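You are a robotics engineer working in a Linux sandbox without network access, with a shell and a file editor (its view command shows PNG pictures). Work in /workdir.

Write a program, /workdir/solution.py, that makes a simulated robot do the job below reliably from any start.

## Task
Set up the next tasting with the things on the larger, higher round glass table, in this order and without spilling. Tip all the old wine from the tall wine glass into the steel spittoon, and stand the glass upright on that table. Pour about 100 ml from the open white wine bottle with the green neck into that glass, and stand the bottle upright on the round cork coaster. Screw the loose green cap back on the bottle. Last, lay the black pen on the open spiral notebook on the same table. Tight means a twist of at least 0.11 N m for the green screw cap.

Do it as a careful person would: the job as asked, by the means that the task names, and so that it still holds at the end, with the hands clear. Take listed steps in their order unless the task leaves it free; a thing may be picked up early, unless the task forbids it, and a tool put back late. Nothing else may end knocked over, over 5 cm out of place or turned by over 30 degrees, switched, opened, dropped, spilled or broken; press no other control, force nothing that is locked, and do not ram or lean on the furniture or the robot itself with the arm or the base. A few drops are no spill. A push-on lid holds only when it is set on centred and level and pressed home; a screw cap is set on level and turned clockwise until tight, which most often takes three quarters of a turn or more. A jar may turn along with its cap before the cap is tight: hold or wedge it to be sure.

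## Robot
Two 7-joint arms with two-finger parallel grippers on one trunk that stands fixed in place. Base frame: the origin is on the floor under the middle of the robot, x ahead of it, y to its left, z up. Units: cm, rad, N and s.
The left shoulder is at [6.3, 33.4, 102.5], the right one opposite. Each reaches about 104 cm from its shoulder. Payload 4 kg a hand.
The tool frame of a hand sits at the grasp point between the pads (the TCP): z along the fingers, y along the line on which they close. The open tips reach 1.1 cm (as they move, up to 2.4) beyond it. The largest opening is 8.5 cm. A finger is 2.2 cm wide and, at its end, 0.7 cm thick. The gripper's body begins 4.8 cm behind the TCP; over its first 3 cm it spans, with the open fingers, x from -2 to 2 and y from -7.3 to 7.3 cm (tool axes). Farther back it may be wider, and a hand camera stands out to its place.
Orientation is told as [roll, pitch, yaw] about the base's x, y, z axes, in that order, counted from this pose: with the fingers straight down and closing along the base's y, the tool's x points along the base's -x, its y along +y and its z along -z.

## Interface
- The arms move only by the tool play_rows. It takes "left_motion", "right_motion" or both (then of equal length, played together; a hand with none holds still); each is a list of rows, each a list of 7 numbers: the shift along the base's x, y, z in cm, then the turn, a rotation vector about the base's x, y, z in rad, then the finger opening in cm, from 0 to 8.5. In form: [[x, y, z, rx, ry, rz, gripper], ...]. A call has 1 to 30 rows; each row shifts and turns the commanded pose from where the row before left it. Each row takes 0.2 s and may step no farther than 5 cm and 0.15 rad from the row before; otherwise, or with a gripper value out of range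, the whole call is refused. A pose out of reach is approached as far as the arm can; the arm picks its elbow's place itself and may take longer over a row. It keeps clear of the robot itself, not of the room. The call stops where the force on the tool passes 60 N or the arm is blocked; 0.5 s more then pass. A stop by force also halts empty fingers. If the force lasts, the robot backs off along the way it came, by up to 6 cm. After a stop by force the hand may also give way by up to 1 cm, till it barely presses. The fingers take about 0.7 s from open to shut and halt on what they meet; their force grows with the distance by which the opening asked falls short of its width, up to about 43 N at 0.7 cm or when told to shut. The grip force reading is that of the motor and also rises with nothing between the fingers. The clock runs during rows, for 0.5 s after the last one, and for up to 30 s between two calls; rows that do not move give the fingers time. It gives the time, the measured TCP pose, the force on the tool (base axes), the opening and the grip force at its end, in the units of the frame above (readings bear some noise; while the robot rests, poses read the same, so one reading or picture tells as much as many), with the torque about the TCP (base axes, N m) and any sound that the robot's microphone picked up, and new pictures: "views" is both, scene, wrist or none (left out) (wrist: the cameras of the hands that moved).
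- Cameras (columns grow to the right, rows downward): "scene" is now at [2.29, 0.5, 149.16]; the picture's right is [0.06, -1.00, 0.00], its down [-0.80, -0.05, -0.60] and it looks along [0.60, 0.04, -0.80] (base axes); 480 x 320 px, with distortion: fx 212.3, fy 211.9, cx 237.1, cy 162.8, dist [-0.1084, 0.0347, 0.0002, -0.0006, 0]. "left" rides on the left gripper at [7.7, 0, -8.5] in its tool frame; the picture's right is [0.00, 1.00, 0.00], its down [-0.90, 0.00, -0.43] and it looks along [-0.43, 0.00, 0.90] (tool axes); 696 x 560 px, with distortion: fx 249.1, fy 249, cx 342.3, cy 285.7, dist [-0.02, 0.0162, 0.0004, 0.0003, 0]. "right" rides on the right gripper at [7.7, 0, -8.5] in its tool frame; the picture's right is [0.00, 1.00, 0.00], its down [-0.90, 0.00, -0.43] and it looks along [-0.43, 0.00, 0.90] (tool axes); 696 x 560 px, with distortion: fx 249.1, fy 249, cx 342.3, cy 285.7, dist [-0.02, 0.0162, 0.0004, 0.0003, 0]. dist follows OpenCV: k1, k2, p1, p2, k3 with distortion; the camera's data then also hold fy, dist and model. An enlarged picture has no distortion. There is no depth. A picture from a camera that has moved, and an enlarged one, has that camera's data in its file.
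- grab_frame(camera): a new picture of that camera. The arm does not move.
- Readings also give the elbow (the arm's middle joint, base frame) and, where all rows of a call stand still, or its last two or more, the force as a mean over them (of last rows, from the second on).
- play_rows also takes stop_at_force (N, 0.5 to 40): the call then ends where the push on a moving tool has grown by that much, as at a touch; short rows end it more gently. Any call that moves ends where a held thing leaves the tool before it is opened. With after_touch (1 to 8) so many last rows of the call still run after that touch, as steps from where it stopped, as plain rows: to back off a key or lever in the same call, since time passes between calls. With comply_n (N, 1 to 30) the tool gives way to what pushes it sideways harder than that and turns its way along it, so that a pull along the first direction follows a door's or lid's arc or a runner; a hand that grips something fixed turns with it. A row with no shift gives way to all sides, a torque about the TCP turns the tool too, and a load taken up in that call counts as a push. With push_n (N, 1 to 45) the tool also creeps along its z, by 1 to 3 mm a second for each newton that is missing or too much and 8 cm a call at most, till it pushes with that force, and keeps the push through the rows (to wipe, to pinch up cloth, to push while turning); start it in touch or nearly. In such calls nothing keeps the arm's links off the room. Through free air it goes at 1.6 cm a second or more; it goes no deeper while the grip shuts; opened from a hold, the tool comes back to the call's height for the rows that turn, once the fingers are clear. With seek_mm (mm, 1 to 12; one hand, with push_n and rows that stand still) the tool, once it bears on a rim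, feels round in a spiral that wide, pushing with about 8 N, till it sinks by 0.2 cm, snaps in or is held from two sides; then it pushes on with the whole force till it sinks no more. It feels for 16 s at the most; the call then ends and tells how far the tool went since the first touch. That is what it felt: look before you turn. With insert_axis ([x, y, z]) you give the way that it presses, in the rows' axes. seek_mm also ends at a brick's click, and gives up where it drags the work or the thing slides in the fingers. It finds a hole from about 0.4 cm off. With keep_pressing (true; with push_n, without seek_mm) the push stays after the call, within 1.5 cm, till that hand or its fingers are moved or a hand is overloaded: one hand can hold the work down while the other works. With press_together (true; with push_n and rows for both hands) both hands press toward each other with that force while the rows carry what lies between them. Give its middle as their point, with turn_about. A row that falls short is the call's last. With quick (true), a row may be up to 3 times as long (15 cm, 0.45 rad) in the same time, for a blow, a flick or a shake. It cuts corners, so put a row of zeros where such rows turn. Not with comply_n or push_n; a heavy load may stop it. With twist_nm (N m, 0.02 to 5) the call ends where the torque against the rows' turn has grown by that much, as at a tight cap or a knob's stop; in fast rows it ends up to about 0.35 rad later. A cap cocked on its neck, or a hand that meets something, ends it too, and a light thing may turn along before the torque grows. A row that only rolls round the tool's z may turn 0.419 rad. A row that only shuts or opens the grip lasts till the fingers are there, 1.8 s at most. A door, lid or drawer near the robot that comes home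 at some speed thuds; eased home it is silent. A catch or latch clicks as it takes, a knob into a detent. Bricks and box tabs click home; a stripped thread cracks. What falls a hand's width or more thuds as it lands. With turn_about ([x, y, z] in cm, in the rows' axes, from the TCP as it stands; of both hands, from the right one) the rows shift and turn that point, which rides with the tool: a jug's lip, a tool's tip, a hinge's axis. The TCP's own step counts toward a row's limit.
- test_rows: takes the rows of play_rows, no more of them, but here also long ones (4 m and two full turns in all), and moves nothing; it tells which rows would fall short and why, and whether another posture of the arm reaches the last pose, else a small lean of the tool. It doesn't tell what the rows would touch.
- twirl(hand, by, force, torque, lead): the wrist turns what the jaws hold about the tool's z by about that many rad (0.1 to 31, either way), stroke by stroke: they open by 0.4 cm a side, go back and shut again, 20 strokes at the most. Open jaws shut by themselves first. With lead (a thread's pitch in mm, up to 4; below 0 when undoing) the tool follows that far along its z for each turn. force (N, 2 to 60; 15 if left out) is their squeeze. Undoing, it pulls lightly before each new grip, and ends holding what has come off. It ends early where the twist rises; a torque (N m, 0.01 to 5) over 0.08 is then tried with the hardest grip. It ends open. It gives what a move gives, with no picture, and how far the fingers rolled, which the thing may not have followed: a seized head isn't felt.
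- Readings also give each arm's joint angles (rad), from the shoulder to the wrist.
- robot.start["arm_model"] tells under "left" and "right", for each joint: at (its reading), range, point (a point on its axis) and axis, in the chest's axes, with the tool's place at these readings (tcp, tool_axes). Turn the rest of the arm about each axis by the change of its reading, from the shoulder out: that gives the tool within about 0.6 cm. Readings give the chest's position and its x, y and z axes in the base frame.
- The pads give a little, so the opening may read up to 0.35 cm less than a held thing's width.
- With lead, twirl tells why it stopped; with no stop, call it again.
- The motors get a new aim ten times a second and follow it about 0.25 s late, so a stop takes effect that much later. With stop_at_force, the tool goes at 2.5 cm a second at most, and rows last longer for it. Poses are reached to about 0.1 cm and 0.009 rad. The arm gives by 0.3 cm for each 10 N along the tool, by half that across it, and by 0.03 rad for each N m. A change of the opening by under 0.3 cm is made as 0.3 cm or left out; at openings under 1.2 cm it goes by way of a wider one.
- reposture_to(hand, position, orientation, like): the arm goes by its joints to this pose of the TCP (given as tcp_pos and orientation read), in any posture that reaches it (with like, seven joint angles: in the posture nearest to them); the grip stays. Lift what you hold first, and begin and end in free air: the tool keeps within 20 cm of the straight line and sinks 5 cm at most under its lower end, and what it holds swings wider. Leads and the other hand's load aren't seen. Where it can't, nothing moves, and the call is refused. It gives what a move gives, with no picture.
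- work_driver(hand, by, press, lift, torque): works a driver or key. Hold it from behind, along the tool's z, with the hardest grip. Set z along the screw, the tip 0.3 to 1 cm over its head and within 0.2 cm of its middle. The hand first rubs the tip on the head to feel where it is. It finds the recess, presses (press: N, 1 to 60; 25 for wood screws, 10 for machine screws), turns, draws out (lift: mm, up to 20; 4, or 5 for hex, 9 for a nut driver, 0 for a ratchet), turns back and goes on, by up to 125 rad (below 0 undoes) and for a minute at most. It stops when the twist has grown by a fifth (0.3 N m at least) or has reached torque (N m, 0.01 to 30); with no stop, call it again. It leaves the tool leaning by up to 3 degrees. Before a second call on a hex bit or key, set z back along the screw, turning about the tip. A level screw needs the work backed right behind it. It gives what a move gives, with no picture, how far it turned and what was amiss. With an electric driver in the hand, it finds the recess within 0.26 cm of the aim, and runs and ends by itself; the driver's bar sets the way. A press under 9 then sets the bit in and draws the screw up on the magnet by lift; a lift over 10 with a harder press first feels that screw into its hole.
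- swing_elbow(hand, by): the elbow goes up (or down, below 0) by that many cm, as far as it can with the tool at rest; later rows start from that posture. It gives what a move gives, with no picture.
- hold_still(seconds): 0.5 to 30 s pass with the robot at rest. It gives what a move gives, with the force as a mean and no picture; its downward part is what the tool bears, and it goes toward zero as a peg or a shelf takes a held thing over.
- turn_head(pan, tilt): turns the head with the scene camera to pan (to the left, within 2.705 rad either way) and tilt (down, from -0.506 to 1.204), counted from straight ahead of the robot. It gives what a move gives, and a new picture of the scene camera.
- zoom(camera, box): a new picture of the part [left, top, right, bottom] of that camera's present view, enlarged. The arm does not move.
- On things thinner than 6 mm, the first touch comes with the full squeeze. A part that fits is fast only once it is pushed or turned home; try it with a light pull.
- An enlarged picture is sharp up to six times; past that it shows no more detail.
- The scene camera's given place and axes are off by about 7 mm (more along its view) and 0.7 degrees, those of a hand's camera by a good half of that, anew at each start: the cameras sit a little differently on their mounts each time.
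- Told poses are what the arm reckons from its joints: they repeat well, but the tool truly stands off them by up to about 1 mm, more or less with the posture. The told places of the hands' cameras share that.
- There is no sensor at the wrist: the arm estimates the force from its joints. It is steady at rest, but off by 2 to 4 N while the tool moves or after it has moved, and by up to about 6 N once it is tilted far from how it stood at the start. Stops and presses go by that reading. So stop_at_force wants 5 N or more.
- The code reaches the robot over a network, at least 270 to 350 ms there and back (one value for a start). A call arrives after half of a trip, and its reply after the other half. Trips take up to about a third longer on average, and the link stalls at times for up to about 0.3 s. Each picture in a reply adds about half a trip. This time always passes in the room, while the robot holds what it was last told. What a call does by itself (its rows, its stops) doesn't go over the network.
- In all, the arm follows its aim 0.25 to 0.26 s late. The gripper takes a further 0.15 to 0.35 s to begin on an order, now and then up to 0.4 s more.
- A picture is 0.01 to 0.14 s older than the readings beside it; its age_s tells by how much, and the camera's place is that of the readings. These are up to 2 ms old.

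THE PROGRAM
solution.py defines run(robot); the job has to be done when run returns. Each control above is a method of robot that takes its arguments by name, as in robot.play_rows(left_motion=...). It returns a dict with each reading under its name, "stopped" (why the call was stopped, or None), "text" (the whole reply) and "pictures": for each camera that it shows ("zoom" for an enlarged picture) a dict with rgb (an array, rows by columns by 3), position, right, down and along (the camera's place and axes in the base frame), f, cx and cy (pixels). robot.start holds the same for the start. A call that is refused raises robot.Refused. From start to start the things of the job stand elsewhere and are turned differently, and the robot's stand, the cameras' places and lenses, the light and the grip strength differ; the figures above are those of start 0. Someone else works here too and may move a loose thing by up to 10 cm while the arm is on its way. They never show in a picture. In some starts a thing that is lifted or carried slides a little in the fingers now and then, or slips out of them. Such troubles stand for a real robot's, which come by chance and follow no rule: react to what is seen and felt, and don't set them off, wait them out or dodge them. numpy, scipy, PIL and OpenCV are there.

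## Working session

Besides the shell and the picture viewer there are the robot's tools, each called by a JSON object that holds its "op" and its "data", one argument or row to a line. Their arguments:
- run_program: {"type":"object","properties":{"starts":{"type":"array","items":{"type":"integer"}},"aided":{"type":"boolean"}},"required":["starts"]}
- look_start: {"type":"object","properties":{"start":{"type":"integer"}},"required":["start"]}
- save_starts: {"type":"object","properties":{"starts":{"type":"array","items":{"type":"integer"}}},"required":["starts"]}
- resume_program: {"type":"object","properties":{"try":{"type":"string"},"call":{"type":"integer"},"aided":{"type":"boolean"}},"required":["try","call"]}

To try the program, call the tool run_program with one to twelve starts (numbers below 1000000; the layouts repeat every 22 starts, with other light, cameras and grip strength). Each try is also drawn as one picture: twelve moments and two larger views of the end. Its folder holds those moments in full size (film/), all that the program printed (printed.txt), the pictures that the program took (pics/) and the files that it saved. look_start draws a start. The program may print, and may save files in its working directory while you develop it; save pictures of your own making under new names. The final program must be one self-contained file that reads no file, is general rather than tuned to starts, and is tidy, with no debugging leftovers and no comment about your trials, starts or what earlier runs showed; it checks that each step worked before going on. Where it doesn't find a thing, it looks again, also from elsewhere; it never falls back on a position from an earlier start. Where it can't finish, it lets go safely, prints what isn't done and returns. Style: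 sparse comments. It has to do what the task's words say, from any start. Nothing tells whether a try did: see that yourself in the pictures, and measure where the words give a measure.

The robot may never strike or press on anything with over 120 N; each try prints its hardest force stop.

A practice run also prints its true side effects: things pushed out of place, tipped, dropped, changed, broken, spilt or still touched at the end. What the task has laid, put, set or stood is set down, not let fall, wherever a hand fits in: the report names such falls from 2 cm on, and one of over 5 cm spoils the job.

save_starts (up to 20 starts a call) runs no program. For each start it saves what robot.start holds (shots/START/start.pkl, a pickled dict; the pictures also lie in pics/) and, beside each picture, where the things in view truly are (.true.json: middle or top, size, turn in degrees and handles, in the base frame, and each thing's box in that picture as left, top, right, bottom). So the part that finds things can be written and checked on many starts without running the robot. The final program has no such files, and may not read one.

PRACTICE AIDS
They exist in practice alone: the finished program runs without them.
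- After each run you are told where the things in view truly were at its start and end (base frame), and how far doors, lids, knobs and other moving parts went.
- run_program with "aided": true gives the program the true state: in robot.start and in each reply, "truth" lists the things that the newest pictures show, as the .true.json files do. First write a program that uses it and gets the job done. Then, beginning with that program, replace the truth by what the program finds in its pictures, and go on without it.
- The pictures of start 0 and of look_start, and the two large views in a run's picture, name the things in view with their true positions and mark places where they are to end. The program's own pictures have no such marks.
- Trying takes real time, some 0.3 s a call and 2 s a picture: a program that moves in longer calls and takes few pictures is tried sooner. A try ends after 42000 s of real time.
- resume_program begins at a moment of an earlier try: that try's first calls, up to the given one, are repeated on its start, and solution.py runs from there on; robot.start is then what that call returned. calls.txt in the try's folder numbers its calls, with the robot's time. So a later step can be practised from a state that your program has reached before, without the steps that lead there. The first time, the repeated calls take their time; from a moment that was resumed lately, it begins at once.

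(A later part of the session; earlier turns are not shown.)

```bash
cd /workdir; cat dev/src/10_head.py dev/src/20_arm.py
```

```text
"""Sets up a wine tasting: empty the glass, pour 100 ml, cap the bottle, lay down the pen.

Lengths are in cm, poses are 4 x 4 matrices in the base frame.
"""
from collections import namedtuple
from itertools import product

import cv2
import numpy as np
from scipy.spatial.transform import Rotation

HANDS = ('left', 'right')
CAMERAS = ('scene', *HANDS)
UP = np.array([0., 0., 1.])
TOOL_ZERO = np.diag([-1., 1., -1.])
OPEN = 8.5

TABLE_Z, TABLE_R = 66.0, 27.35
COASTER_R, COASTER_H = 5.0, 0.6
CAP_R, CAP_H = 1.58, 1.8
GLASS_H, FOOT_R, RIM_R = 22.9, 4.15, 2.8
BOTTLE_H, BOTTLE_R, NECK_R, MOUTH_R = 31.4, 3.6, 1.5, 1.35
SLEEVE = (26.5, 30.1)
SPITTOON_H, SPITTOON_R, SPITTOON_FOOT_R = 20.8, 6.15, 5.4
PEN_LENGTH, PEN_R = 14.0, 0.55
BOOK_SIZE, PAGE_H = (31.0, 21.0), 0.8

# Upright things as stacked cylinders: radius, bottom, top.
SHAPES = {
    'glass': [(FOOT_R, 0, .5), (.7, .5, 9.5), (2.4, 9.5, 10.7), (4.3, 10.7, 15), (3.9, 15, 19), (3.4, 19, GLASS_H)],
    'bottle': [(BOTTLE_R, 0, 22.5), (3.1, 22.5, 24), (2.2, 24, 25.3), (1.6, 25.3, BOTTLE_H + .3)],
    'spittoon': [(r, 3.5 * i, 3.5 * (i + 1)) for i, r in enumerate((5.75, 6, 6.15, 6.25, 6.35, 6.35))],
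    'cap': [(CAP_R, 0, CAP_H)],
    'coaster': [(COASTER_R, 0, COASTER_H)],
}
# Inside of the wine glass: height, radius.
BOWL = np.array([(9.6, 0), (9.75, .7), (10.5, 1.9), (11.3, 3.2), (11.9, 3.85), (12.6, 4.15), (13.2, 4.17),
                 (14, 4.1), (GLASS_H, 2.7)])
# Cylinders to keep out of (x, y, radius, bottom, top): the robot's stand, and the furniture round the table.
STAND = [(0, 0, 8, 0, 160), (-983.5, 0, 1000, 0, 74.5)]
FURNITURE = [(-6, 52, 5.5, 0, 87), (7, 53, 5, 0, 73), (1038, 0, 1000, 0, 115), (0, -1075, 1000, 0, 95)]
# How far a camera's given place (cm) and axes (rad) may be off, and how sharply a thing's edges are defined.
MOUNT_ERROR = {name: share * np.array([.4, .4, .7, .009, .009, .009]) for name, share in (('scene', 1), ('left', .6), ('right', .6))}
EDGE_ERROR = {'table': .08, 'spittoon': .12, 'glass': .07, 'notebook': .2}
# How far a fit may shift (cm) and turn (rad) the things that do not just slide about.
FREEDOM = {'spittoon': (3, 3, .5, .1, .1, 0), 'pen': (3, 3, 0, 0, 0, .3), 'notebook': (3, 3, 0, 0, 0, .3)}
# The share of a thing's outline that must show as edges for it to count as seen.
SUPPORT = {'spittoon': .45, 'bottle': .5, 'coaster': .5, 'notebook': .5, 'glass': .33, 'cap': .45, 'pen': .3}
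# Places to look from, beside the table's middle: ahead, outward, up, and the camera's side.
VANTAGES = [(-9, 21, 45, 50), (3, 14, 43, 10), (-20, 16, 43, 110)]
# The opening with which the fingers come to a thing, and the one that they read when they hold it.
GRASPS = {'glass': (4.5, .6), 'bottle': (OPEN, 7.1), 'cap': (5.2, 3.15), 'pen': (2.6, 1.05), 'spittoon': (3., .4)}
GLASS_GRASP, BOTTLE_GRASP, CAP_GRASP, BACK_OFF = 6.3, 12., 2.7, 9.
# Pouring: ml wanted and by how much less will do, the bottle's range of tilt, and how long the wine runs on (s).
MEASURE, SHORTFALL = 100., 12.
FIRST_TILT, LAST_TILT, POUR_LAG = 72., 97., 1.
TABLE_COLOUR = np.array([135., 168., 180.])


class Trouble(Exception):
    """A step went wrong in a way that another attempt may mend."""


class GiveUp(Exception):
    """The job cannot be finished."""


# ---------------------------------------------------------------- geometry

def unit(v):
    v = np.asarray(v, float)
    return v / np.linalg.norm(v, axis=-1, keepdims=True)


def heading(degrees):
    a = np.radians(degrees)
    return np.stack([np.cos(a), np.sin(a), 0 * a], -1)


def bearing(v):
    return float(np.degrees(np.arctan2(v[1], v[0])))


def at(xy, z):
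    return np.array([xy[0], xy[1], z], float)


def apart(a, b):
    return float(np.hypot(a[0] - b[0], a[1] - b[1]))


def turn(axis, degrees):
    return Rotation.from_rotvec(unit(axis) * np.radians(degrees)).as_matrix()


def pose(position, axes=np.eye(3)):
    m = np.eye(4)
    m[:3, :3], m[:3, 3] = axes, position
    return m


def shifted(m, by):
    return pose(m[:3, 3] + by, m[:3, :3])


def rolled(m, degrees):
    return m @ pose((0, 0, 0), turn(UP, degrees))


def carry(m, points):
    return np.asarray(points) @ m[:3, :3].T + m[:3, 3]


def axes_along(z, x):
    z = unit(z)
    x = unit(x - z * (x @ z))
    return np.column_stack([x, np.cross(z, x), z])


def level_hand(yaw):
    """Fingers level and pointing along yaw, camera on top."""
    return axes_along(heading(yaw), UP)


def hanging_hand(yaw):
    """Fingers down, camera on the side of yaw."""
    return axes_along(-UP, heading(yaw))


def euler(axes):
    m = axes @ TOOL_ZERO
    yaw = np.arctan2(m[1, 0], m[0, 0])
    m = turn(UP, -np.degrees(yaw)) @ m
    return [float(np.arctan2(-m[1, 2], m[1, 1])), float(np.arctan2(-m[2, 0], m[0, 0])), float(yaw)]


def difference(a, b):
    return b[:3, 3] - a[:3, 3], Rotation.from_matrix(b[:3, :3] @ a[:3, :3].T).as_rotvec()


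def trace(keys, step=2.0, swing=0.12):
    """Evenly spaced poses along straight legs between the key poses."""
    out = [keys[0][None]]
    for a, b in zip(keys, keys[1:]):
        shift, spin = difference(a, b)
        n = int(np.ceil(max(np.linalg.norm(shift) / step, np.linalg.norm(spin) / swing, 1)))
        t = np.arange(1, n + 1)[:, None] / n
        leg = np.tile(a, (n, 1, 1))
        leg[:, :3, 3] += t * shift
        leg[:, :3, :3] = Rotation.from_rotvec(t * spin).as_matrix() @ a[:3, :3]
        out.append(leg)
    return np.concatenate(out)


def eased(steps):
    """Shares of a way that is so many full steps long, with shorter steps at both ends."""
    n = max(1, int(np.ceil(steps)) + (2 if steps > 1 else 0))
    speed = np.minimum(3, np.minimum(np.arange(1, n + 1), np.arange(n, 0, -1)))
    return np.cumsum(speed) / speed.sum()


def fingertip(gap):
    return 2.42 - 1.32 * (gap / OPEN) ** 2.7


def hand_balls(gap):
    """Gripper, cameras and wrist as balls (x, y, z, radius) in the tool frame."""
    tip, y, bend = fingertip(gap), gap / 2, .67 - .8 * gap / OPEN
    pivot = np.array([y + 2.7, tip - 5.1])
    knuckle = np.array([3.06 + 3.18 * np.cos(bend), -8.3 + 3.18 * np.sin(bend)])
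    balls = [(0, 0, -10, 3.9), (0, 0, -13.5, 4.1), (0, 0, -17, 4.3), (0, 0, -21, 4.3), (0, 0, -25, 4.5),
             (0, 0, -30, 5.4), (8.2, 0, -9.6, 2.9), (5, 0, -11, 1.6), (6.3, 0, -16.3, 2.1)]
    for s in (-1, 1):
        balls += [(x, s * (y + .35), tip - z, .5) for x in (-.65, .65) for z in (.5, 1.6)]
        balls += [(0, s * (y + .9), tip - 3.1, 1.15), (0, s * 1.6, -7.6, 2.3), (6.3, s * 2.9, -16.3, 2)]
        balls += [(x, s * (y + .8), tip - 5, 1.1) for x in (-.9, .9)]
        balls += [(0, s * p[0], p[1], 1.35) for p in (pivot, (pivot + knuckle) / 2, knuckle)]
    return np.array(balls, float)


def shape_balls(name):
    """A thing as balls in its own frame, whose origin is the middle of its foot."""
    def ring(r, z, size, n):
        return [(*(r * heading(a))[:2], z, size) for a in np.arange(n) * 360 / n]
    if name == 'glass':
        balls = ring(FOOT_R - .3, .3, .4, 14) + ring(RIM_R - .3, GLASS_H - .4, .45, 12) + ring(2.8, 12.7, 1.55, 10)
        balls += [(0, 0, 14.5, 4.1), (0, 0, 17, 3.7), (0, 0, 19.5, 3.3), (0, 0, 10.5, 1.3)]
    elif name == 'bottle':
        balls = ring(2.7, .9, 1, 8) + [(0, 0, z, 3.65) for z in np.arange(3.6, 22, 2.2)]
        balls += [(0, 0, 24, 2.1)] + [(0, 0, z, 1.55) for z in (26, 27.3, 28.6, 29.9)] + ring(.9, 31, .5, 6)
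    elif name == 'spittoon':
        balls = ring(4.5, 1, 1.1, 12) + ring(5.4, 19.9, 1.1, 14) + [(0, 0, z, 5.8 + z / 26) for z in (6, 9, 12, 14.5)]
    elif name == 'pen':
        balls = [(x, 0, PEN_R, .7) for x in np.linspace(-6.5, 6.5, 10)]
    else:
        balls = [(0, 0, CAP_H / 2, CAP_R)]
    return np.array(balls, float)


def place_balls(poses, balls):
    centres = np.einsum('...ij,bj->...bi', poses[..., :3, :3], balls[:, :3]) + poses[..., None, :3, 3]
    return np.concatenate([centres, np.broadcast_to(balls[:, 3:], centres.shape[:-1] + (1,))], -1)


def lowest(m, balls):
    placed = place_balls(m, balls)
    return float((placed[:, 2] - placed[:, 3]).min())


def to_cylinders(balls, cylinders):
    """Least gap between the balls on the last axis but one and upright cylinders."""
    if not len(cylinders):
        return np.full(balls.shape[:-2], 99.)
    x, y, z, size = (balls[..., i, None].astype(np.float32) for i in range(4))
    cx, cy, r, bottom, top = np.asarray(cylinders, np.float32).T
    out, over = np.sqrt((x - cx) ** 2 + (y - cy) ** 2) - r, np.maximum(bottom - z, z - top)
    outside = np.sqrt(np.maximum(out, 0) ** 2 + np.maximum(over, 0) ** 2)
    return (outside + np.minimum(np.maximum(out, over), 0) - size).min((-1, -2))


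def to_balls(balls, others):
    a, b = balls[..., :3], others[:, :3]
    squares = (a * a).sum(-1)[..., None] + (b * b).sum(-1) - 2 * a @ b.T
    return (np.sqrt(np.maximum(squares, 0)) - balls[..., 3:] - others[:, 3]).min((-1, -2))


class Linkage:
    """An arm's kinematics, for many postures at once."""

    def __init__(self, model, chest):
        self.zero = np.array(model['at'])
        self.low, self.high = np.array(model['range']).T
        self.points, self.axes = carry(chest, model['point']), unit(model['axis']) @ chest[:3, :3].T
        self.tool = chest @ pose(model['tcp'], Rotation.from_matrix(np.transpose(model['tool_axes'])).as_matrix())
        self.cross = np.array([np.cross(np.eye(3), a) for a in self.axes])

    def forward(self, q):
        """Tool poses, and a point on each joint's axis with that axis."""
        d = (q - self.zero)[..., None, None]
        turns = np.eye(3) + np.sin(d) * self.cross + (1 - np.cos(d)) * (self.cross @ self.cross)
        rot, shift = np.tile(np.eye(3), (len(q), 1, 1)), np.zeros((len(q), 3))
        points, axes = np.empty((len(q), 7, 3)), np.empty((len(q), 7, 3))
        for i in range(7):
            points[:, i], axes[:, i] = rot @ self.points[i] + shift, rot @ self.axes[i]
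            rot = rot @ turns[:, i]
            shift = points[:, i] - rot @ self.points[i]
        tool = np.tile(np.eye(4), (len(q), 1, 1))
        tool[:, :3, :3], tool[:, :3, 3] = rot @ self.tool[:3, :3], rot @ self.tool[:3, 3] + shift
        return tool, points, axes

    def approach(self, q, goals):
        """One least-motion step toward the goals, as the arm takes it; also the error before it, in m and rad."""
        tool, points, axes = self.forward(q)
        jac = np.concatenate([np.cross(axes, tool[:, None, :3, 3] - points) / 100, axes], 2)
        spin = Rotation.from_matrix(goals[:, :3, :3] @ tool[:, :3, :3].transpose(0, 2, 1)).as_rotvec()
        error = np.concatenate([(goals[:, :3, 3] - tool[:, :3, 3]) / 100, spin], 1)
        free = np.ones_like(q)
        for _ in range(2):
            part = jac * free[..., None]
            dq = (part @ np.linalg.solve(part.transpose(0, 2, 1) @ part + 2e-5 * np.eye(6), error[..., None]))[..., 0]
            stuck = (q <= self.low) & (dq < 0) | (q >= self.high) & (dq > 0)
            if not stuck.any():
                break
            free[stuck] = 0
        dq *= np.minimum(1, .3 / np.abs(dq).max(1, keepdims=True).clip(1e-9))
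        return np.clip(q + dq, self.low, self.high), np.linalg.norm(error, axis=1)

    def follow(self, q, paths):
        """Postures along each path, and the error left at each pose."""
        n = max(len(p) for p in paths)
        goals = np.array([p[np.minimum(np.arange(n), len(p) - 1)] for p in paths])
        q = np.tile(q, (len(paths), 1))
        postures, errors = np.empty((len(paths), n, 7)), np.empty((len(paths), n))
        for k in range(n):
            for _ in range(3):
                q, errors[:, k] = self.approach(q, goals[:, k])
            postures[:, k] = q
        return postures, errors

    def limb_balls(self, q):
        points = self.forward(q)[1]
        shoulder, elbow, wrist = points[:, 1], points[:, 3], points[:, 5]
        centres = [shoulder + t * (elbow - shoulder) for t in np.linspace(0, 1, 7)]
        centres += [elbow + t * (wrist - elbow) for t in np.linspace(.2, .8, 4)]
        centres = np.stack(centres, 1)
        return np.concatenate([centres, np.full(centres.shape[:2] + (1,), 5.4)], 2)
# ---------------------------------------------------------------- arms

# Postures high above the table's side, alike for both arms, and one on the way between them.
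HANGING = np.array([0, .3, 0, 1.35, 0, 1.49, 0])
LEVEL = np.array([-.8, .55, 0, 2.3, 1.7, -1.55, 0])
BETWEEN = np.array([-.4, .2, 0, 1.75, .85, -.05, 0])

# A stretch of motion: key poses, finger gap, balls of what is held (tool frame), and things that it may touch.
Leg = namedtuple('Leg', 'keys gap load skip', defaults=(None, ()))
Option = namedtuple('Option', 'legs cost tag', defaults=(0., None))


class Link:
    """The robot, with its latest readings."""

    def __init__(self, robot):
        self.robot, self.readings = robot, robot.start

    def __call__(self, control, **arguments):
        try:
            reply = getattr(self.robot, control)(**arguments)
        except self.robot.Refused as refusal:
            raise Trouble(f'{control} was refused: {refusal}') from refusal
        if 'left_tcp_pos' in reply:
            self.readings = reply
        return reply

    def now(self):
        return float(self.readings['time_s'])


class Arm:
    def __init__(self, link, name):
        start = link.robot.start
        self.link, self.name = link, name
        self.side = 1 if name == 'left' else -1
        self.linkage = Linkage(start['arm_model'][name], pose(start['chest position'], np.transpose(start['chest axes'])))
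        self.aim, self.gap = self.pose, OPEN
        self.held, self.grip, self.width = None, None, 0.

    def reading(self, key):
        return np.array(self.link.readings[f'{self.name}_{key}'])

    @property
    def pose(self):
        return pose(self.reading('tcp_pos'), Rotation.from_euler('xyz', self.reading('orientation')).as_matrix() @ TOOL_ZERO)

    @property
    def joints(self):
        return self.reading('joint angles')

    @property
    def opening(self):
        return float(self.reading('finger_gap'))

    @property
    def span(self):
        return self.width if self.held else self.gap

    @property
    def load(self):
        return place_balls(self.grip, shape_balls(self.held)) if self.held else None

    def balls(self, without=None):
        parts = [place_balls(self.pose, hand_balls(min(self.opening, OPEN))), self.linkage.limb_balls(self.joints[None])[0]]
        return np.vstack(parts + ([place_balls(self.pose, self.load)] if self.held not in (None, without) else []))

    def holding(self, place):
        """The tool pose that brings the held thing to that place."""
        return place @ np.linalg.inv(self.grip)

    def rows(self, poses):
        return [[float(v) for v in np.concatenate(difference(a, b))] + [float(self.gap)]
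                for a, b in zip([self.aim, *poses], poses)]

    def play(self, poses, **options):
        """One row for each pose. Returns whether a force or twist stop that was asked for ended it."""
        for i in range(0, len(poses), 30):
            part = poses[i:i + 30]
            stopped = self.link('play_rows', **{f'{self.name}_motion': self.rows(part)}, **options)['stopped']
            shift, spin = (np.linalg.norm(d) for d in difference(self.pose, part[-1]))
            astray = shift > .7 or spin > .05
            self.aim = self.pose if stopped or astray or 'push_n' in options else part[-1]
            if stopped and 'as was asked' in stopped:
                return True
            if stopped or astray and 'push_n' not in options:
                raise Trouble(f'the {self.name} arm did not get there: {stopped or "out of reach"}')
        return False

    def move(self, *keys, step=3.5, swing=.12):
        """Straight legs through the key poses, each eased in and out."""
        poses = []
        for a, b in zip([self.aim, *keys], keys):
            shift, spin = difference(a, b)
            length = max(np.linalg.norm(shift) / step, np.linalg.norm(spin) / swing)
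            if length < 1e-3:
                continue
            leg = [pose(a[:3, 3] + t * shift, Rotation.from_rotvec(t * spin).as_matrix() @ a[:3, :3]) for t in eased(length)]
            if len(poses) + len(leg) > 30:
                self.play(poses)
                poses = []
            poses += leg
        self.play(poses)

    def feel(self, depths, force):
        """Creeps down through the depths until it touches something; returns whether it did."""
        return self.play([shifted(self.aim, -depth * UP) for depth in depths], stop_at_force=force)

    def fingers(self, gap):
        self.gap = gap
        self.link('play_rows', **{f'{self.name}_motion': self.rows([self.aim])})
        return self.opening

    def wait(self, seconds):
        self.link('hold_still', seconds=seconds)

    def can_play(self, keys):
        keys = keys if len(keys) <= 30 else [keys[int(i)] for i in np.linspace(0, len(keys) - 1, 30)]
        try:
            return 'every row is in reach' in self.link('test_rows', **{f'{self.name}_motion': self.rows(keys)})['text']
        except Trouble:
            return True

    def posture_pose(self, q):
        return self.linkage.forward(q[None])[0][0]

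    def posture_for(self, goal, seed):
        postures, errors = self.linkage.follow(seed, [trace([self.posture_pose(seed), goal, goal])])
        return postures[0, -1] if errors[0, -1] < .004 else None

    def take_posture(self, q):
        goal = self.posture_pose(q)
        reply = self.link('reposture_to', hand=self.name, position=goal[:3, 3].tolist(), orientation=euler(goal[:3, :3]),
                          like=q.tolist())
        self.aim = self.pose
        if reply['stopped']:
            raise Trouble(f'the {self.name} arm was stopped: {reply["stopped"]}')


class Planner:
    """Picks motions that keep clear of everything and that the joints can follow."""

    def __init__(self, arms, scene):
        self.arms, self.scene = arms, scene
        self.random = np.random.default_rng(0)

    def other_arm(self, arm, skip):
        return np.array([[0, 0, -99., 0]]) if 'arm' in skip else self.arms[HANDS[arm.name == 'left']].balls()

    def gauge(self, arm, gap, load=None, skip=()):
        """A function that gives the clearance of the hand and its load at many poses."""
        hand, other = hand_balls(gap), self.other_arm(arm, skip)
        tall = np.vstack([self.scene.cylinders(skip), self.scene.room(), (6, 33, 6, 0, 108), (6, -33, 6, 0, 108)])
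        flat = self.scene.flat_cylinders(skip)
        balls = hand if load is None else np.vstack([hand, load])
        low = len(hand) if 'table' in skip else len(balls)

        def clearance(poses):
            placed = place_balls(poses, balls)
            gaps = np.minimum(to_cylinders(placed, tall), to_cylinders(placed[:, :low], flat) + .5)
            near = other[to_balls(other[:, None], place_balls(poses[::3], np.array([[0, 0, -12, 26.]]))[:, 0]) < 6]
            return np.minimum(gaps, to_balls(placed, near) - 2) if len(near) else gaps
        return clearance

    @staticmethod
    def crowding(gaps):
        return float((np.maximum(0, 3 - gaps) ** 2).sum() + 6 * max(0, 2 - gaps.min()) ** 2)

    def strain(self, arm, paths, skip=(), lead_in=None, seed=None):
        """What each path costs the joints; infinite where they cannot follow it or a limb hits something."""
        postures, errors = arm.linkage.follow(arm.joints if seed is None else seed, paths)
        solid = np.vstack([self.scene.cylinders(), self.scene.room(), self.scene.flat_cylinders()[:1]])
        other, costs = self.other_arm(arm, skip), []
        for i, path in enumerate(paths):
            part = slice(lead_in[i] if lead_in else 0, len(path))
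            q = postures[i, part]
            limbs = arm.linkage.limb_balls(q[::2])
            gap = min(to_cylinders(limbs, solid).min(), to_balls(limbs, other).min() - 2)
            margin = np.minimum(q - arm.linkage.low, arm.linkage.high - q)
            margin[:, 3] = np.minimum(margin[:, 3] + .1, q[:, 3] - .25)
            margin = np.minimum(margin.min(1), np.abs(q[:, 5]))
            bad = errors[i, part].max() > .004 or gap < .5
            costs.append(np.inf if bad else 400 * max(0, .25 - margin.min()) ** 2 + 2 * max(0, 4 - gap) ** 2)
        return np.array(costs)

    def rank(self, arm, options, enough=6, seed=None):
        """The options that can be done, coming from the present posture or from the seed; best first."""
        gauges, rated, start = {}, [], arm.aim if seed is None else arm.posture_pose(seed)
        for option in options:
            cost, paths = option.cost, []
            for leg in option.legs:
                key = (leg.gap, id(leg.load), leg.skip)
                if key not in gauges:
                    gauges[key] = self.gauge(arm, *leg[1:])
                paths.append(trace(leg.keys, 1.5))
                gaps = gauges[key](paths[-1])
                cost += self.crowding(gaps) if gaps.min() >= .25 else np.inf
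                if cost == np.inf:
                    break
            else:
                rated.append((cost, option, np.concatenate(paths)))
        rated.sort(key=lambda r: r[0])
        ranked = []
        for i in range(0, len(rated), 40):
            batch = rated[i:i + 40]
            if len(ranked) >= enough and batch[0][0] > ranked[enough - 1].cost:
                break
            leads = [trace([start, path[0]], 3, .2) for _, _, path in batch]
            strains = self.strain(arm, [np.concatenate([lead, r[2]]) for lead, r in zip(leads, batch)],
                                  batch[0][1].legs[0].skip, [len(lead) for lead in leads], seed)
            ranked += [r[1]._replace(cost=r[0] + s) for r, s in zip(batch, strains) if s < np.inf]
            ranked.sort(key=lambda o: o.cost)
        return ranked[:enough]

    def detour(self, start, goal):
        """Random key poses from start to goal."""
        rnd = self.random
        a, b = start[:3, 3], goal[:3, 3]
        cruise = max(a[2], b[2]) + rnd.choice([0, rnd.uniform(0, 8), rnd.uniform(0, 40)])
        spread = rnd.choice([0, 3, 8])
        first, last = (at(p[:2] + rnd.normal(0, spread, 2), cruise if rnd.random() < .7 else rnd.uniform(p[2], cruise))
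                       for p in (a, b))
        middle = at((first + last)[:2] / 2 + rnd.normal(0, rnd.choice([0, 6, 14]), 2), max(first[2], last[2]))
        aside = a + rnd.choice([0, 3, 6]) * heading(rnd.uniform(0, 360)) + rnd.uniform(0, 1.5) * UP
        return np.array([aside, first, middle, last]), np.array([0, 0, rnd.choice([0, .5, .5, 1]), 1])

    def routes(self, arm, goal):
        """Ways to the goal that keep clear of everything, best first."""
        start = arm.aim
        clearance = self.gauge(arm, arm.span, arm.load)
        ends = clearance(np.array([start, goal])) - .15
        spin = difference(start, goal)[1]

        def rate(points, shares):
            keys = [start] + [pose(p, Rotation.from_rotvec(s * spin).as_matrix() @ start[:3, :3])
                              for p, s in zip(points, shares)] + [goal]
            path = trace(keys)
            gaps, steps = clearance(path), np.arange(len(path))
            least = np.minimum(1.5, np.minimum(ends[0] + .15 * steps, ends[1] + .15 * steps[::-1]))
            return self.crowding(gaps) + len(path) / 2 + 1e4 * (gaps < least).any(), points, shares, keys[1:], gaps.min()

        found = [rate([], [])]
        if found[0][4] > 3:
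            yield [found[0][3]]
        found += [rate(*self.detour(start, goal)) for _ in range(120)]
        for spread in (4, 2, 1):
            found.sort(key=lambda f: f[0])
            found += [rate(f[1] + self.random.normal(0, spread, (4, 3)) * (self.random.random((4, 1)) < .5), f[2])
                      for f in found[:6] if len(f[1]) for _ in range(7)]
        found = sorted((f for f in found if f[0] < 1e4), key=lambda f: f[0])
        for i in range(0, len(found), 30):
            yield [f[3] for f in found[i:i + 30]]

    def go(self, arm, goal, then=()):
        """Moves to the goal so that the key poses in `then` can follow. Returns False, unmoved, if it finds no way."""
        for ways in self.routes(arm, goal):
            strains = self.strain(arm, [trace([arm.aim, *keys, *then]) for keys in ways])
            for i in np.argsort(strains + .3 * np.arange(len(ways)))[:2]:
                if strains[i] < np.inf and arm.can_play([*ways[i], *then]):
                    arm.move(*ways[i])
                    return True
        return False

    def begin(self, arm, options, what, rest=None):
        """Moves to the beginning of the best option, if need be by way of the rest posture, and returns that option."""
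        for option in self.rank(arm, options):
            keys = [key for leg in option.legs for key in leg.keys]
            if self.go(arm, keys[0], keys[1:]):
                return option
        if rest is None:
            raise Trouble(f'there is no clear way to {what}')
        self.park(arm, rest)
        return self.begin(arm, options, what)

    def glide(self, arm, *postures):
        """Takes the tool the way that it goes when the joints turn evenly. Returns False, unmoved, if that is not clear."""
        line = np.vstack([np.linspace(a, b, 300) for a, b in zip([arm.joints, *postures], postures)])
        poses = arm.linkage.forward(line)[0]
        turns = Rotation.from_matrix(poses[1:, :3, :3] @ poses[:-1, :3, :3].transpose(0, 2, 1)).magnitude()
        length = np.cumsum(np.maximum(np.linalg.norm(np.diff(poses[:, :3, 3], axis=0), axis=1) / 3.8, turns / .12))
        path = poses[1:][np.searchsorted(length, eased(length[-1]) * length[-1] - 1e-9)]
        gaps = self.gauge(arm, arm.span, arm.load)(path)
        if (gaps < np.minimum(3, gaps[0] - .1)).any() or self.strain(arm, [path])[0] == np.inf:
            return False
        arm.play(path)
        return True

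    def retreat(self, arm, rest):
        """Glides to a rest posture, after rising first if things are in the way."""
        own = LEVEL if arm.joints[5] < 0 else HANGING
        way = [rest] if (own[5] < 0) == (rest[5] < 0) else [own, BETWEEN, rest]
        here, there = arm.aim, arm.posture_pose(own)
        stops = [pose(at(p[:2, 3], there[2, 3] + 4), here[:3, :3]) for p in (here, there)] + [there]
        if not (self.glide(arm, *way) or any(self.go(arm, stop) and self.glide(arm, *way) for stop in stops)):
            raise Trouble(f'there is no clear way back for the {arm.name} hand')

    def park(self, arm, rest):
        """Takes the arm, elbow and all, to a rest posture."""
        if np.abs(arm.joints - rest).max() > .2:
            self.retreat(arm, rest)
        if np.abs(arm.joints - rest).max() > .2:
            arm.take_posture(rest)

    def level(self, arm):
        """Makes the hand ready to take things from the side."""
        if arm.aim[2, 2] < -.35 or arm.joints[5] > 0:
            self.park(arm, LEVEL)
```

```bash
cd /workdir; cat dev/src/30_view.py dev/src/35_fit.py
```

```text
# ---------------------------------------------------------------- pictures

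def hidden(eye, points, balls, cylinders):
    """Which points one of the balls or cylinders hides from the eye."""
    rays = (points.reshape(-1, 3) - eye).astype(np.float32)
    length = np.linalg.norm(rays, axis=1)
    covered = np.zeros(len(rays), bool)
    offsets, size = balls[:, :3] - eye, balls[:, 3] + .25
    distance = np.linalg.norm(offsets, axis=1)
    for offset, d, r in zip(offsets.astype(np.float32), distance, size):
        if d > r + .5:
            covered |= (rays @ offset > length * np.sqrt(d * d - r * r)) & (length > d - r)
    rise = np.where(np.abs(rays[:, 2]) < 1e-4, 1e-4, rays[:, 2])
    flat = (rays[:, :2] ** 2).sum(1) + 1e-6
    for x, y, r, bottom, top in cylinders:
        offset = (np.array([x, y]) - eye[:2]).astype(np.float32)
        ends = (bottom - eye[2]) / rise, (top - eye[2]) / rise
        enter, leave = np.maximum(np.minimum(*ends), 0), np.minimum(np.maximum(*ends), 1)
        t = np.clip(rays[:, :2] @ offset / flat, enter, leave)
        covered |= (enter < leave) & (((rays[:, :2] * t[:, None] - offset) ** 2).sum(1) < (r + .3) ** 2)
    return covered.reshape(points.shape[:-1])


class View:
    """A picture with its camera. `mount` is that camera's error: a shift and a turn in its own axes."""

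    def __init__(self, picture, camera, mount, blockers):
        self.camera, self.mount, self.blockers = camera, mount, blockers
        self.rgb = picture['rgb'].astype(np.float32)
        self.told_position = np.array(picture['position'], float)
        self.told_axes = Rotation.from_matrix([picture['right'], picture['down'], picture['along']]).as_matrix()
        self.focal = np.array([picture['f'], picture.get('fy', picture['f'])])
        self.centre = np.array([picture['cx'], picture['cy']])
        self.dist = np.array(picture.get('dist', np.zeros(5)))
        self.table_colour = None
        self.blurred = {}

    @property
    def position(self):
        return self.told_position + self.mount[:3] @ self.told_axes

    def project(self, points, mount=None):
        mount = self.mount if mount is None else mount
        local = ((points - self.told_position) @ self.told_axes.T - mount[:3]) @ Rotation.from_rotvec(mount[3:]).as_matrix()
        xy = np.clip(local[..., :2] / np.maximum(local[..., 2:], 1e-3), -3, 3)
        if self.dist.any():
            x, y = xy[..., 0], xy[..., 1]
            (k1, k2, p1, p2, _), r = self.dist, x * x + y * y
            xy = xy * (1 + k1 * r + k2 * r * r)[..., None]
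            xy += np.stack([2 * p1 * x * y + p2 * (r + 2 * x * x), p1 * (r + 2 * y * y) + 2 * p2 * x * y], -1)
        return xy * self.focal + self.centre

    def pixel_size(self, point):
        return float(np.linalg.norm(point - self.position) / self.focal[0])

    def sample(self, points, blur=0.):
        """The colours at a two-dimensional array of points, blurred over so many cm, and which are in the picture."""
        sigma = round(max(.6, blur / self.pixel_size(points.reshape(-1, 3).mean(0))), 1)
        if sigma not in self.blurred:
            self.blurred[sigma] = cv2.GaussianBlur(self.rgb, (0, 0), sigma)
        uv = self.project(points).astype(np.float32)
        inside = ((uv > 1) & (uv < np.array(self.rgb.shape[1::-1]) - 2)).all(-1)
        return cv2.remap(self.blurred[sigma], uv, None, cv2.INTER_LINEAR, borderMode=cv2.BORDER_REPLICATE), inside

    def tint(self, colours):
        """Log colours relative to the table top's."""
        return np.log(colours + 12) - np.log(self.table_colour + 12)

    def hidden(self, points, cylinders=()):
        return hidden(self.position, points, self.blockers, cylinders)


class Cameras:
    def __init__(self, link, arms):
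        self.link, self.arms = link, arms
        self.mounts = {name: np.zeros(6) for name in CAMERAS}
        self.wide = {name: self.view(link.robot.start['pictures'][name], name) for name in self.mounts}
        self.start_poses = {name: arm.pose for name, arm in arms.items()}

    def view(self, picture, camera, subject=None):
        return View(picture, camera, self.mounts[camera], np.vstack([arm.balls(subject) for arm in self.arms.values()]))

    def on_tool(self, camera):
        """The pose of a hand's camera in its tool frame."""
        view = self.wide[camera]
        return np.linalg.inv(self.start_poses[camera]) @ pose(view.told_position, view.told_axes.T)

    def motion(self, camera):
        """How a camera has moved since the start."""
        return self.arms[camera].pose @ np.linalg.inv(self.start_poses[camera]) if camera in HANDS else np.eye(4)

    def eye(self, camera):
        return carry(self.motion(camera), self.wide[camera].position)

    def in_sight(self, camera, points, cylinders, subject=None):
        wide = self.wide[camera]
        uv = wide.project(carry(np.linalg.inv(self.motion(camera)), points))
        blockers = np.vstack([arm.balls(subject) for arm in self.arms.values()])
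        return ((uv > 0) & (uv < wide.rgb.shape[1::-1])).all(1) & ~hidden(self.eye(camera), points, blockers, cylinders)

    def look(self, camera, points, subject=None):
        """A picture enlarged on the points, or None if they are outside the camera's field."""
        wide, points = self.wide[camera], carry(np.linalg.inv(self.motion(camera)), points)
        size = np.array(wide.rgb.shape[1::-1])
        uv = wide.project(points)
        low, high = np.clip(uv.min(0), 0, size), np.clip(uv.max(0), 0, size)
        if (high - low).min() < 3:
            return None
        half = size / 2 * np.clip(((high - low) / size).max(), 1 / 6, 1)
        middle = np.clip((low + high) / 2, half, size - half)
        box = [int(round(v)) for v in (*(middle - half), *(middle + half))]
        if half[0] > .42 * size[0]:
            return self.view(self.link('grab_frame', camera=camera)['pictures'][camera], camera, subject)
        return self.view(self.link('zoom', camera=camera, box=box)['pictures']['zoom'], camera, subject)


def around(xy, radius, bottom, top):
    """Points on a cylinder, to aim a camera at."""
    rim = radius * heading(np.arange(0, 360, 30))
    return np.vstack([at(xy, bottom) + rim, at(xy, top) + rim])
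# ---------------------------------------------------------------- finding things

# What marks a thing out, as a function of its tint; each is about 1 on the thing and 0 or less on the table.
def green(t):
    return (t[..., 1] - np.maximum(t[..., 0], t[..., 2])) / .3


def orange(t):
    return np.minimum((t[..., 0] - t[..., 2]) / .7, (t[..., 0] - t[..., 1]) / .35)


def yellow(t):
    return (t[..., 1] - t[..., 2]) / .15


def bright(t):
    return t[..., :2].mean(-1) / .2


def dark(t):
    return -t.mean(-1) / 1.2


def black(t):
    return np.clip(dark(t) * 2.5 - 1.9, 0, 1)


def thin(t):
    return cv2.morphologyEx(dark(t), cv2.MORPH_TOPHAT, cv2.getStructuringElement(cv2.MORPH_ELLIPSE, (9, 9))) * 2.5


def outline(name, eye):
    """A thing's edges as seen from eye, in its own frame. Each part: its mark, points, outward directions, tangents."""
    def ring(mark, r, z, n, side=0):
        """A level circle, or only its near (1) or far (-1) part, where it bounds a wall."""
        out = heading(np.arange(n) * 360 / n)
        out = out[side * (out @ eye - r) >= 0]
        return mark, r * out + z * UP, out - side * UP / 2, np.cross(UP, out)

    def walls(mark, r0, z0, r1, z1, n):
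        r, z = np.tile(np.linspace((r0, z0), (r1, z1), n), (2, 1)).T
        slope = (r1 - r0) / (z1 - z0)
        cosine = (r - slope * (z - eye[2])) / np.hypot(*eye[:2])
        out = heading(bearing(eye) + np.repeat([-1, 1], n) * np.degrees(np.arccos(cosine.clip(-1, 1))))
        keep = abs(cosine) < .9
        return mark, (r[:, None] * out + z[:, None] * UP)[keep], out[keep], (slope * out + UP)[keep]

    def line(mark, a, b, out, n):
        return mark, np.linspace(a, b, n), np.tile(out, (n, 1)), np.tile(b - a, (n, 1))

    if name == 'table':
        return [ring(bright, TABLE_R, 0, 90, -1), ring(bright, TABLE_R, -.4, 90, 1)]
    if name == 'coaster':
        return [ring(orange, COASTER_R - .04, COASTER_H, 40)]
    if name == 'cap':
        return [ring(green, CAP_R - .06, CAP_H - .05, 20, -1), ring(green, CAP_R - .06, 0, 20, 1), walls(green, CAP_R, .3, CAP_R, CAP_H - .3, 4)]
    if name == 'bottle':
        return [ring(green, NECK_R, SLEEVE[0], 24, 1), walls(green, NECK_R, SLEEVE[0] + .4, NECK_R, SLEEVE[1] - .4, 12),
                walls(None, BOTTLE_R, 2, BOTTLE_R, 19, 10)]
    if name == 'spittoon':
        return [ring(black, 5.92, SPITTOON_H, 48, -1), ring(black, 5.98, SPITTOON_H + .1, 48, 1), ring(None, SPITTOON_FOOT_R, 0, 30, 1),
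                walls(None, 5.53, 1, 6.09, 7.5, 8), walls(None, 6.14, 8.5, 6.28, 19, 8)]
    if name == 'glass':
        return [ring(None, FOOT_R, .15, 36), ring(None, RIM_R - .04, GLASS_H, 20), ring(None, 4.2, 12.35, 24, 1),
                walls(None, 4.11, 14, 2.85, GLASS_H - .6, 12), walls(None, .32, 2.5, .32, 7.5, 8)]
    if name == 'pen':
        side, half = unit(np.cross([1, 0, 0], eye - PEN_R * UP)), np.array([.35 * PEN_LENGTH, 0, 0])
        return [line(dark, PEN_R * (UP + s * side) - half, PEN_R * (UP + s * side) + half, s * side, 14) for s in (-1, 1)]
    corners = np.array([(x * BOOK_SIZE[0] / 2, y * BOOK_SIZE[1] / 2, PAGE_H) for x, y in ((1, 1), (-1, 1), (-1, -1), (1, -1))])
    return [line(bright, .95 * a + .05 * b, .05 * a + .95 * b, (a + b) * (1, 1, 0), 14) for a, b in zip(corners, np.roll(corners, -1, 0))]


class Sighting:
    """How strong an edge one view shows at each offset across a thing's outline."""

    def __init__(self, view, name, place, reach, cylinders):
        self.view, self.name = view, name
        marks, *parts = zip(*outline(name, carry(np.linalg.inv(place), view.position)))
        part = np.repeat(np.arange(len(marks)), [len(p) for p in parts[0]])
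        points, outward, tangents = (np.vstack(p) @ place[:3, :3].T for p in parts)
        points += place[:3, 3]
        normals = unit(np.cross(tangents, points - view.position))
        normals *= np.sign((normals * outward).sum(1, keepdims=True))
        self.pixel = view.pixel_size(points.mean(0))
        self.step = max(self.pixel / 2, .02)
        n = int(np.ceil(reach / self.step))
        self.offsets = np.arange(-n, n + 1) * self.step
        colours, inside = view.sample(points[:, None] + normals[:, None] * (np.arange(-n - 4, n + 5) * self.step)[:, None])
        strength = np.linalg.norm(colours[:, 2:-6] - colours[:, 6:-2], axis=-1) / np.linalg.norm(view.table_colour) / .03
        for i, mark in enumerate(marks):
            if mark:
                marked = mark(view.tint(colours[part == i]))
                strength[part == i] *= np.clip((marked[:, :-8] - marked[:, 8:]) * 4 - .6, 0, 1) / 2
        seen = inside[:, n + 4] & ~view.hidden(points, cylinders)
        self.points, self.normals, self.strength = points[seen], normals[seen], (strength * inside[:, 4:-4])[seen]
        self.part = part[seen]

    def edges(self):
        """The offset of the best edge at each point, and whether there is one."""
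        rows = np.arange(len(self.points))
        k = (np.sqrt(self.strength) * (1 - .5 * (self.offsets / self.offsets[-1]) ** 2)).argmax(1).clip(1, len(self.offsets) - 2)
        before, peak, after = (self.strength[rows, k + i] for i in (-1, 0, 1))
        fine = (before - after) / np.minimum(before - 2 * peak + after, -1e-6) / 2
        return self.offsets[k] + fine.clip(-1, 1) * self.step, (peak > 1) & (abs(fine) < 1)

    def agreement(self, shifts):
        """How much edge lies on the outline after each of the shifts."""
        k = np.rint((shifts @ self.normals.T - self.offsets[0]) / self.step).astype(int).clip(0, len(self.offsets) - 1)
        return (self.strength / (1 + self.strength))[np.arange(len(self.points)), k].sum(1)


def adjust(sightings, places, priors, mounts=None):
    """One robust least-squares step that moves the places, and the cameras' mounts if given, onto the edges seen.

    priors gives for each thing its expected place and how far it may be off: three shifts, three turns.
    """
    keys = [*priors, *(mounts or ())]
    column = {key: slice(6 * i, 6 * i + 6) for i, key in enumerate(keys)}
    spread, known = np.zeros(6 * len(keys)), np.zeros(6 * len(keys))
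    for name, (expected, freedom) in priors.items():
        spread[column[name]], known[column[name]] = freedom, np.concatenate(difference(places[name], expected))
    for name, mount in (mounts or {}).items():
        spread[column[name]], known[column[name]] = MOUNT_ERROR[name], -mount
    blocks, offsets = [], []
    for s in sightings:
        offset, found = s.edges()
        points, normals = s.points[found], s.normals[found]
        block = np.zeros((len(points), len(spread)))
        block[:, column[s.name]] = np.hstack([normals, np.cross(points - places[s.name][:3, 3], normals)])
        if mounts:
            axes = s.view.told_axes.T
            block[:, column[s.view.camera]] = -np.hstack([normals @ axes, np.cross(points - s.view.position, normals) @ axes])
        noise = np.hypot(EDGE_ERROR.get(s.name, .04), s.pixel / 2)
        blocks.append(block * spread / noise)
        offsets.append(offset[found] / noise)
    a, b = np.vstack(blocks), np.concatenate(offsets)
    prior = known / np.maximum(spread, 1e-9) * (spread > 0)
    step = np.zeros(len(spread))
    for softness in (8, 4, 2, 1.5, 1, 1, 1):
        weights = .3 / (1 + ((b - a @ step) / softness) ** 2)
        step = np.linalg.solve((a.T * weights) @ a + np.eye(len(step)), (a.T * weights) @ b + prior)
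    step *= spread
    for name in priors:
        shift, spin = np.split(step[column[name]], 2)
        places[name] = pose(places[name][:3, 3] + shift, Rotation.from_rotvec(spin).as_matrix() @ places[name][:3, :3])
    for name, mount in (mounts or {}).items():
        mount += step[column[name]]


class Chart:
    """A square map of a level plane, on which the views vote for where a thing is."""

    def __init__(self, centre, half, z, cell=.4):
        self.cell, steps = cell, np.arange(-half, half, cell)
        self.points = np.stack(np.broadcast_arrays(centre[0] + steps[:, None], centre[1] + steps, z), -1)
        self.radius = np.hypot(steps[:, None], steps)

    def stencil(self, half, yaw=0.):
        """Coordinates along and across yaw, for a kernel."""
        n = int(half / self.cell)
        x, y = np.mgrid[-n:n + 1, -n:n + 1] * self.cell
        c, s, _ = heading(yaw)
        return c * x + s * y, c * y - s * x

    def layers(self, views, cylinders):
        for view in views:
            colours, inside = view.sample(self.points, self.cell / 2)
            if inside.any():
                yield view.tint(colours), inside & ~view.hidden(self.points, cylinders)

    def evidence(self, views, mark, cylinders=()):
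        """From -1 to 1 for each view that sees a cell, summed; and the number of those views."""
        votes, count = np.zeros((2, *self.radius.shape))
        for tint, seen in self.layers(views, cylinders):
            votes += seen * np.clip(2 * mark(tint) - 1, -1, 1)
            count += seen
        return votes, count

    @staticmethod
    def mean(votes, kernel):
        return cv2.filter2D(votes, -1, kernel / kernel.sum(), borderType=cv2.BORDER_CONSTANT)

    def blob(self, votes, inner, outer):
        return self.mean(votes, inner) - self.mean(votes, outer & ~inner) / 2

    def disc(self, votes, radius, margin):
        r = np.hypot(*self.stencil(radius + margin))
        return self.blob(votes, r < radius, r < radius + margin)

    def circle(self, views, radius, cylinders, contrast):
        """How well edges of any kind line up on a circle round each cell."""
        x, y = self.stencil(radius + 1)
        band = np.exp(-((np.hypot(x, y) - radius) / self.cell / 1.2) ** 2)
        kernel = band / band.sum() * np.exp(-2j * np.arctan2(y, x))
        field = np.zeros(self.radius.shape, complex)
        for tint, seen in self.layers(views, cylinders):
            dx, dy = np.gradient(tint, axis=(0, 1))
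            squared = ((dx + 1j * dy) ** 2).sum(-1)
            field += seen * squared / (abs(squared) + contrast ** 2)
        return cv2.filter2D(field.real.copy(), -1, kernel.real.copy()) - cv2.filter2D(field.imag.copy(), -1, kernel.imag.copy())

    def peaks(self, scores, yaws=(0,), count=3):
        """The best places on a stack of score maps, one map for each yaw."""
        best, found = np.max(scores, 0), []
        for _ in range(count):
            cell = np.unravel_index(best.argmax(), best.shape)
            found.append(pose(at(self.points[cell], TABLE_Z), turn(UP, yaws[np.argmax([s[cell] for s in scores])])))
            best = np.where(np.linalg.norm(self.points - self.points[cell], axis=-1) < 2, -np.inf, best)
        return found
```

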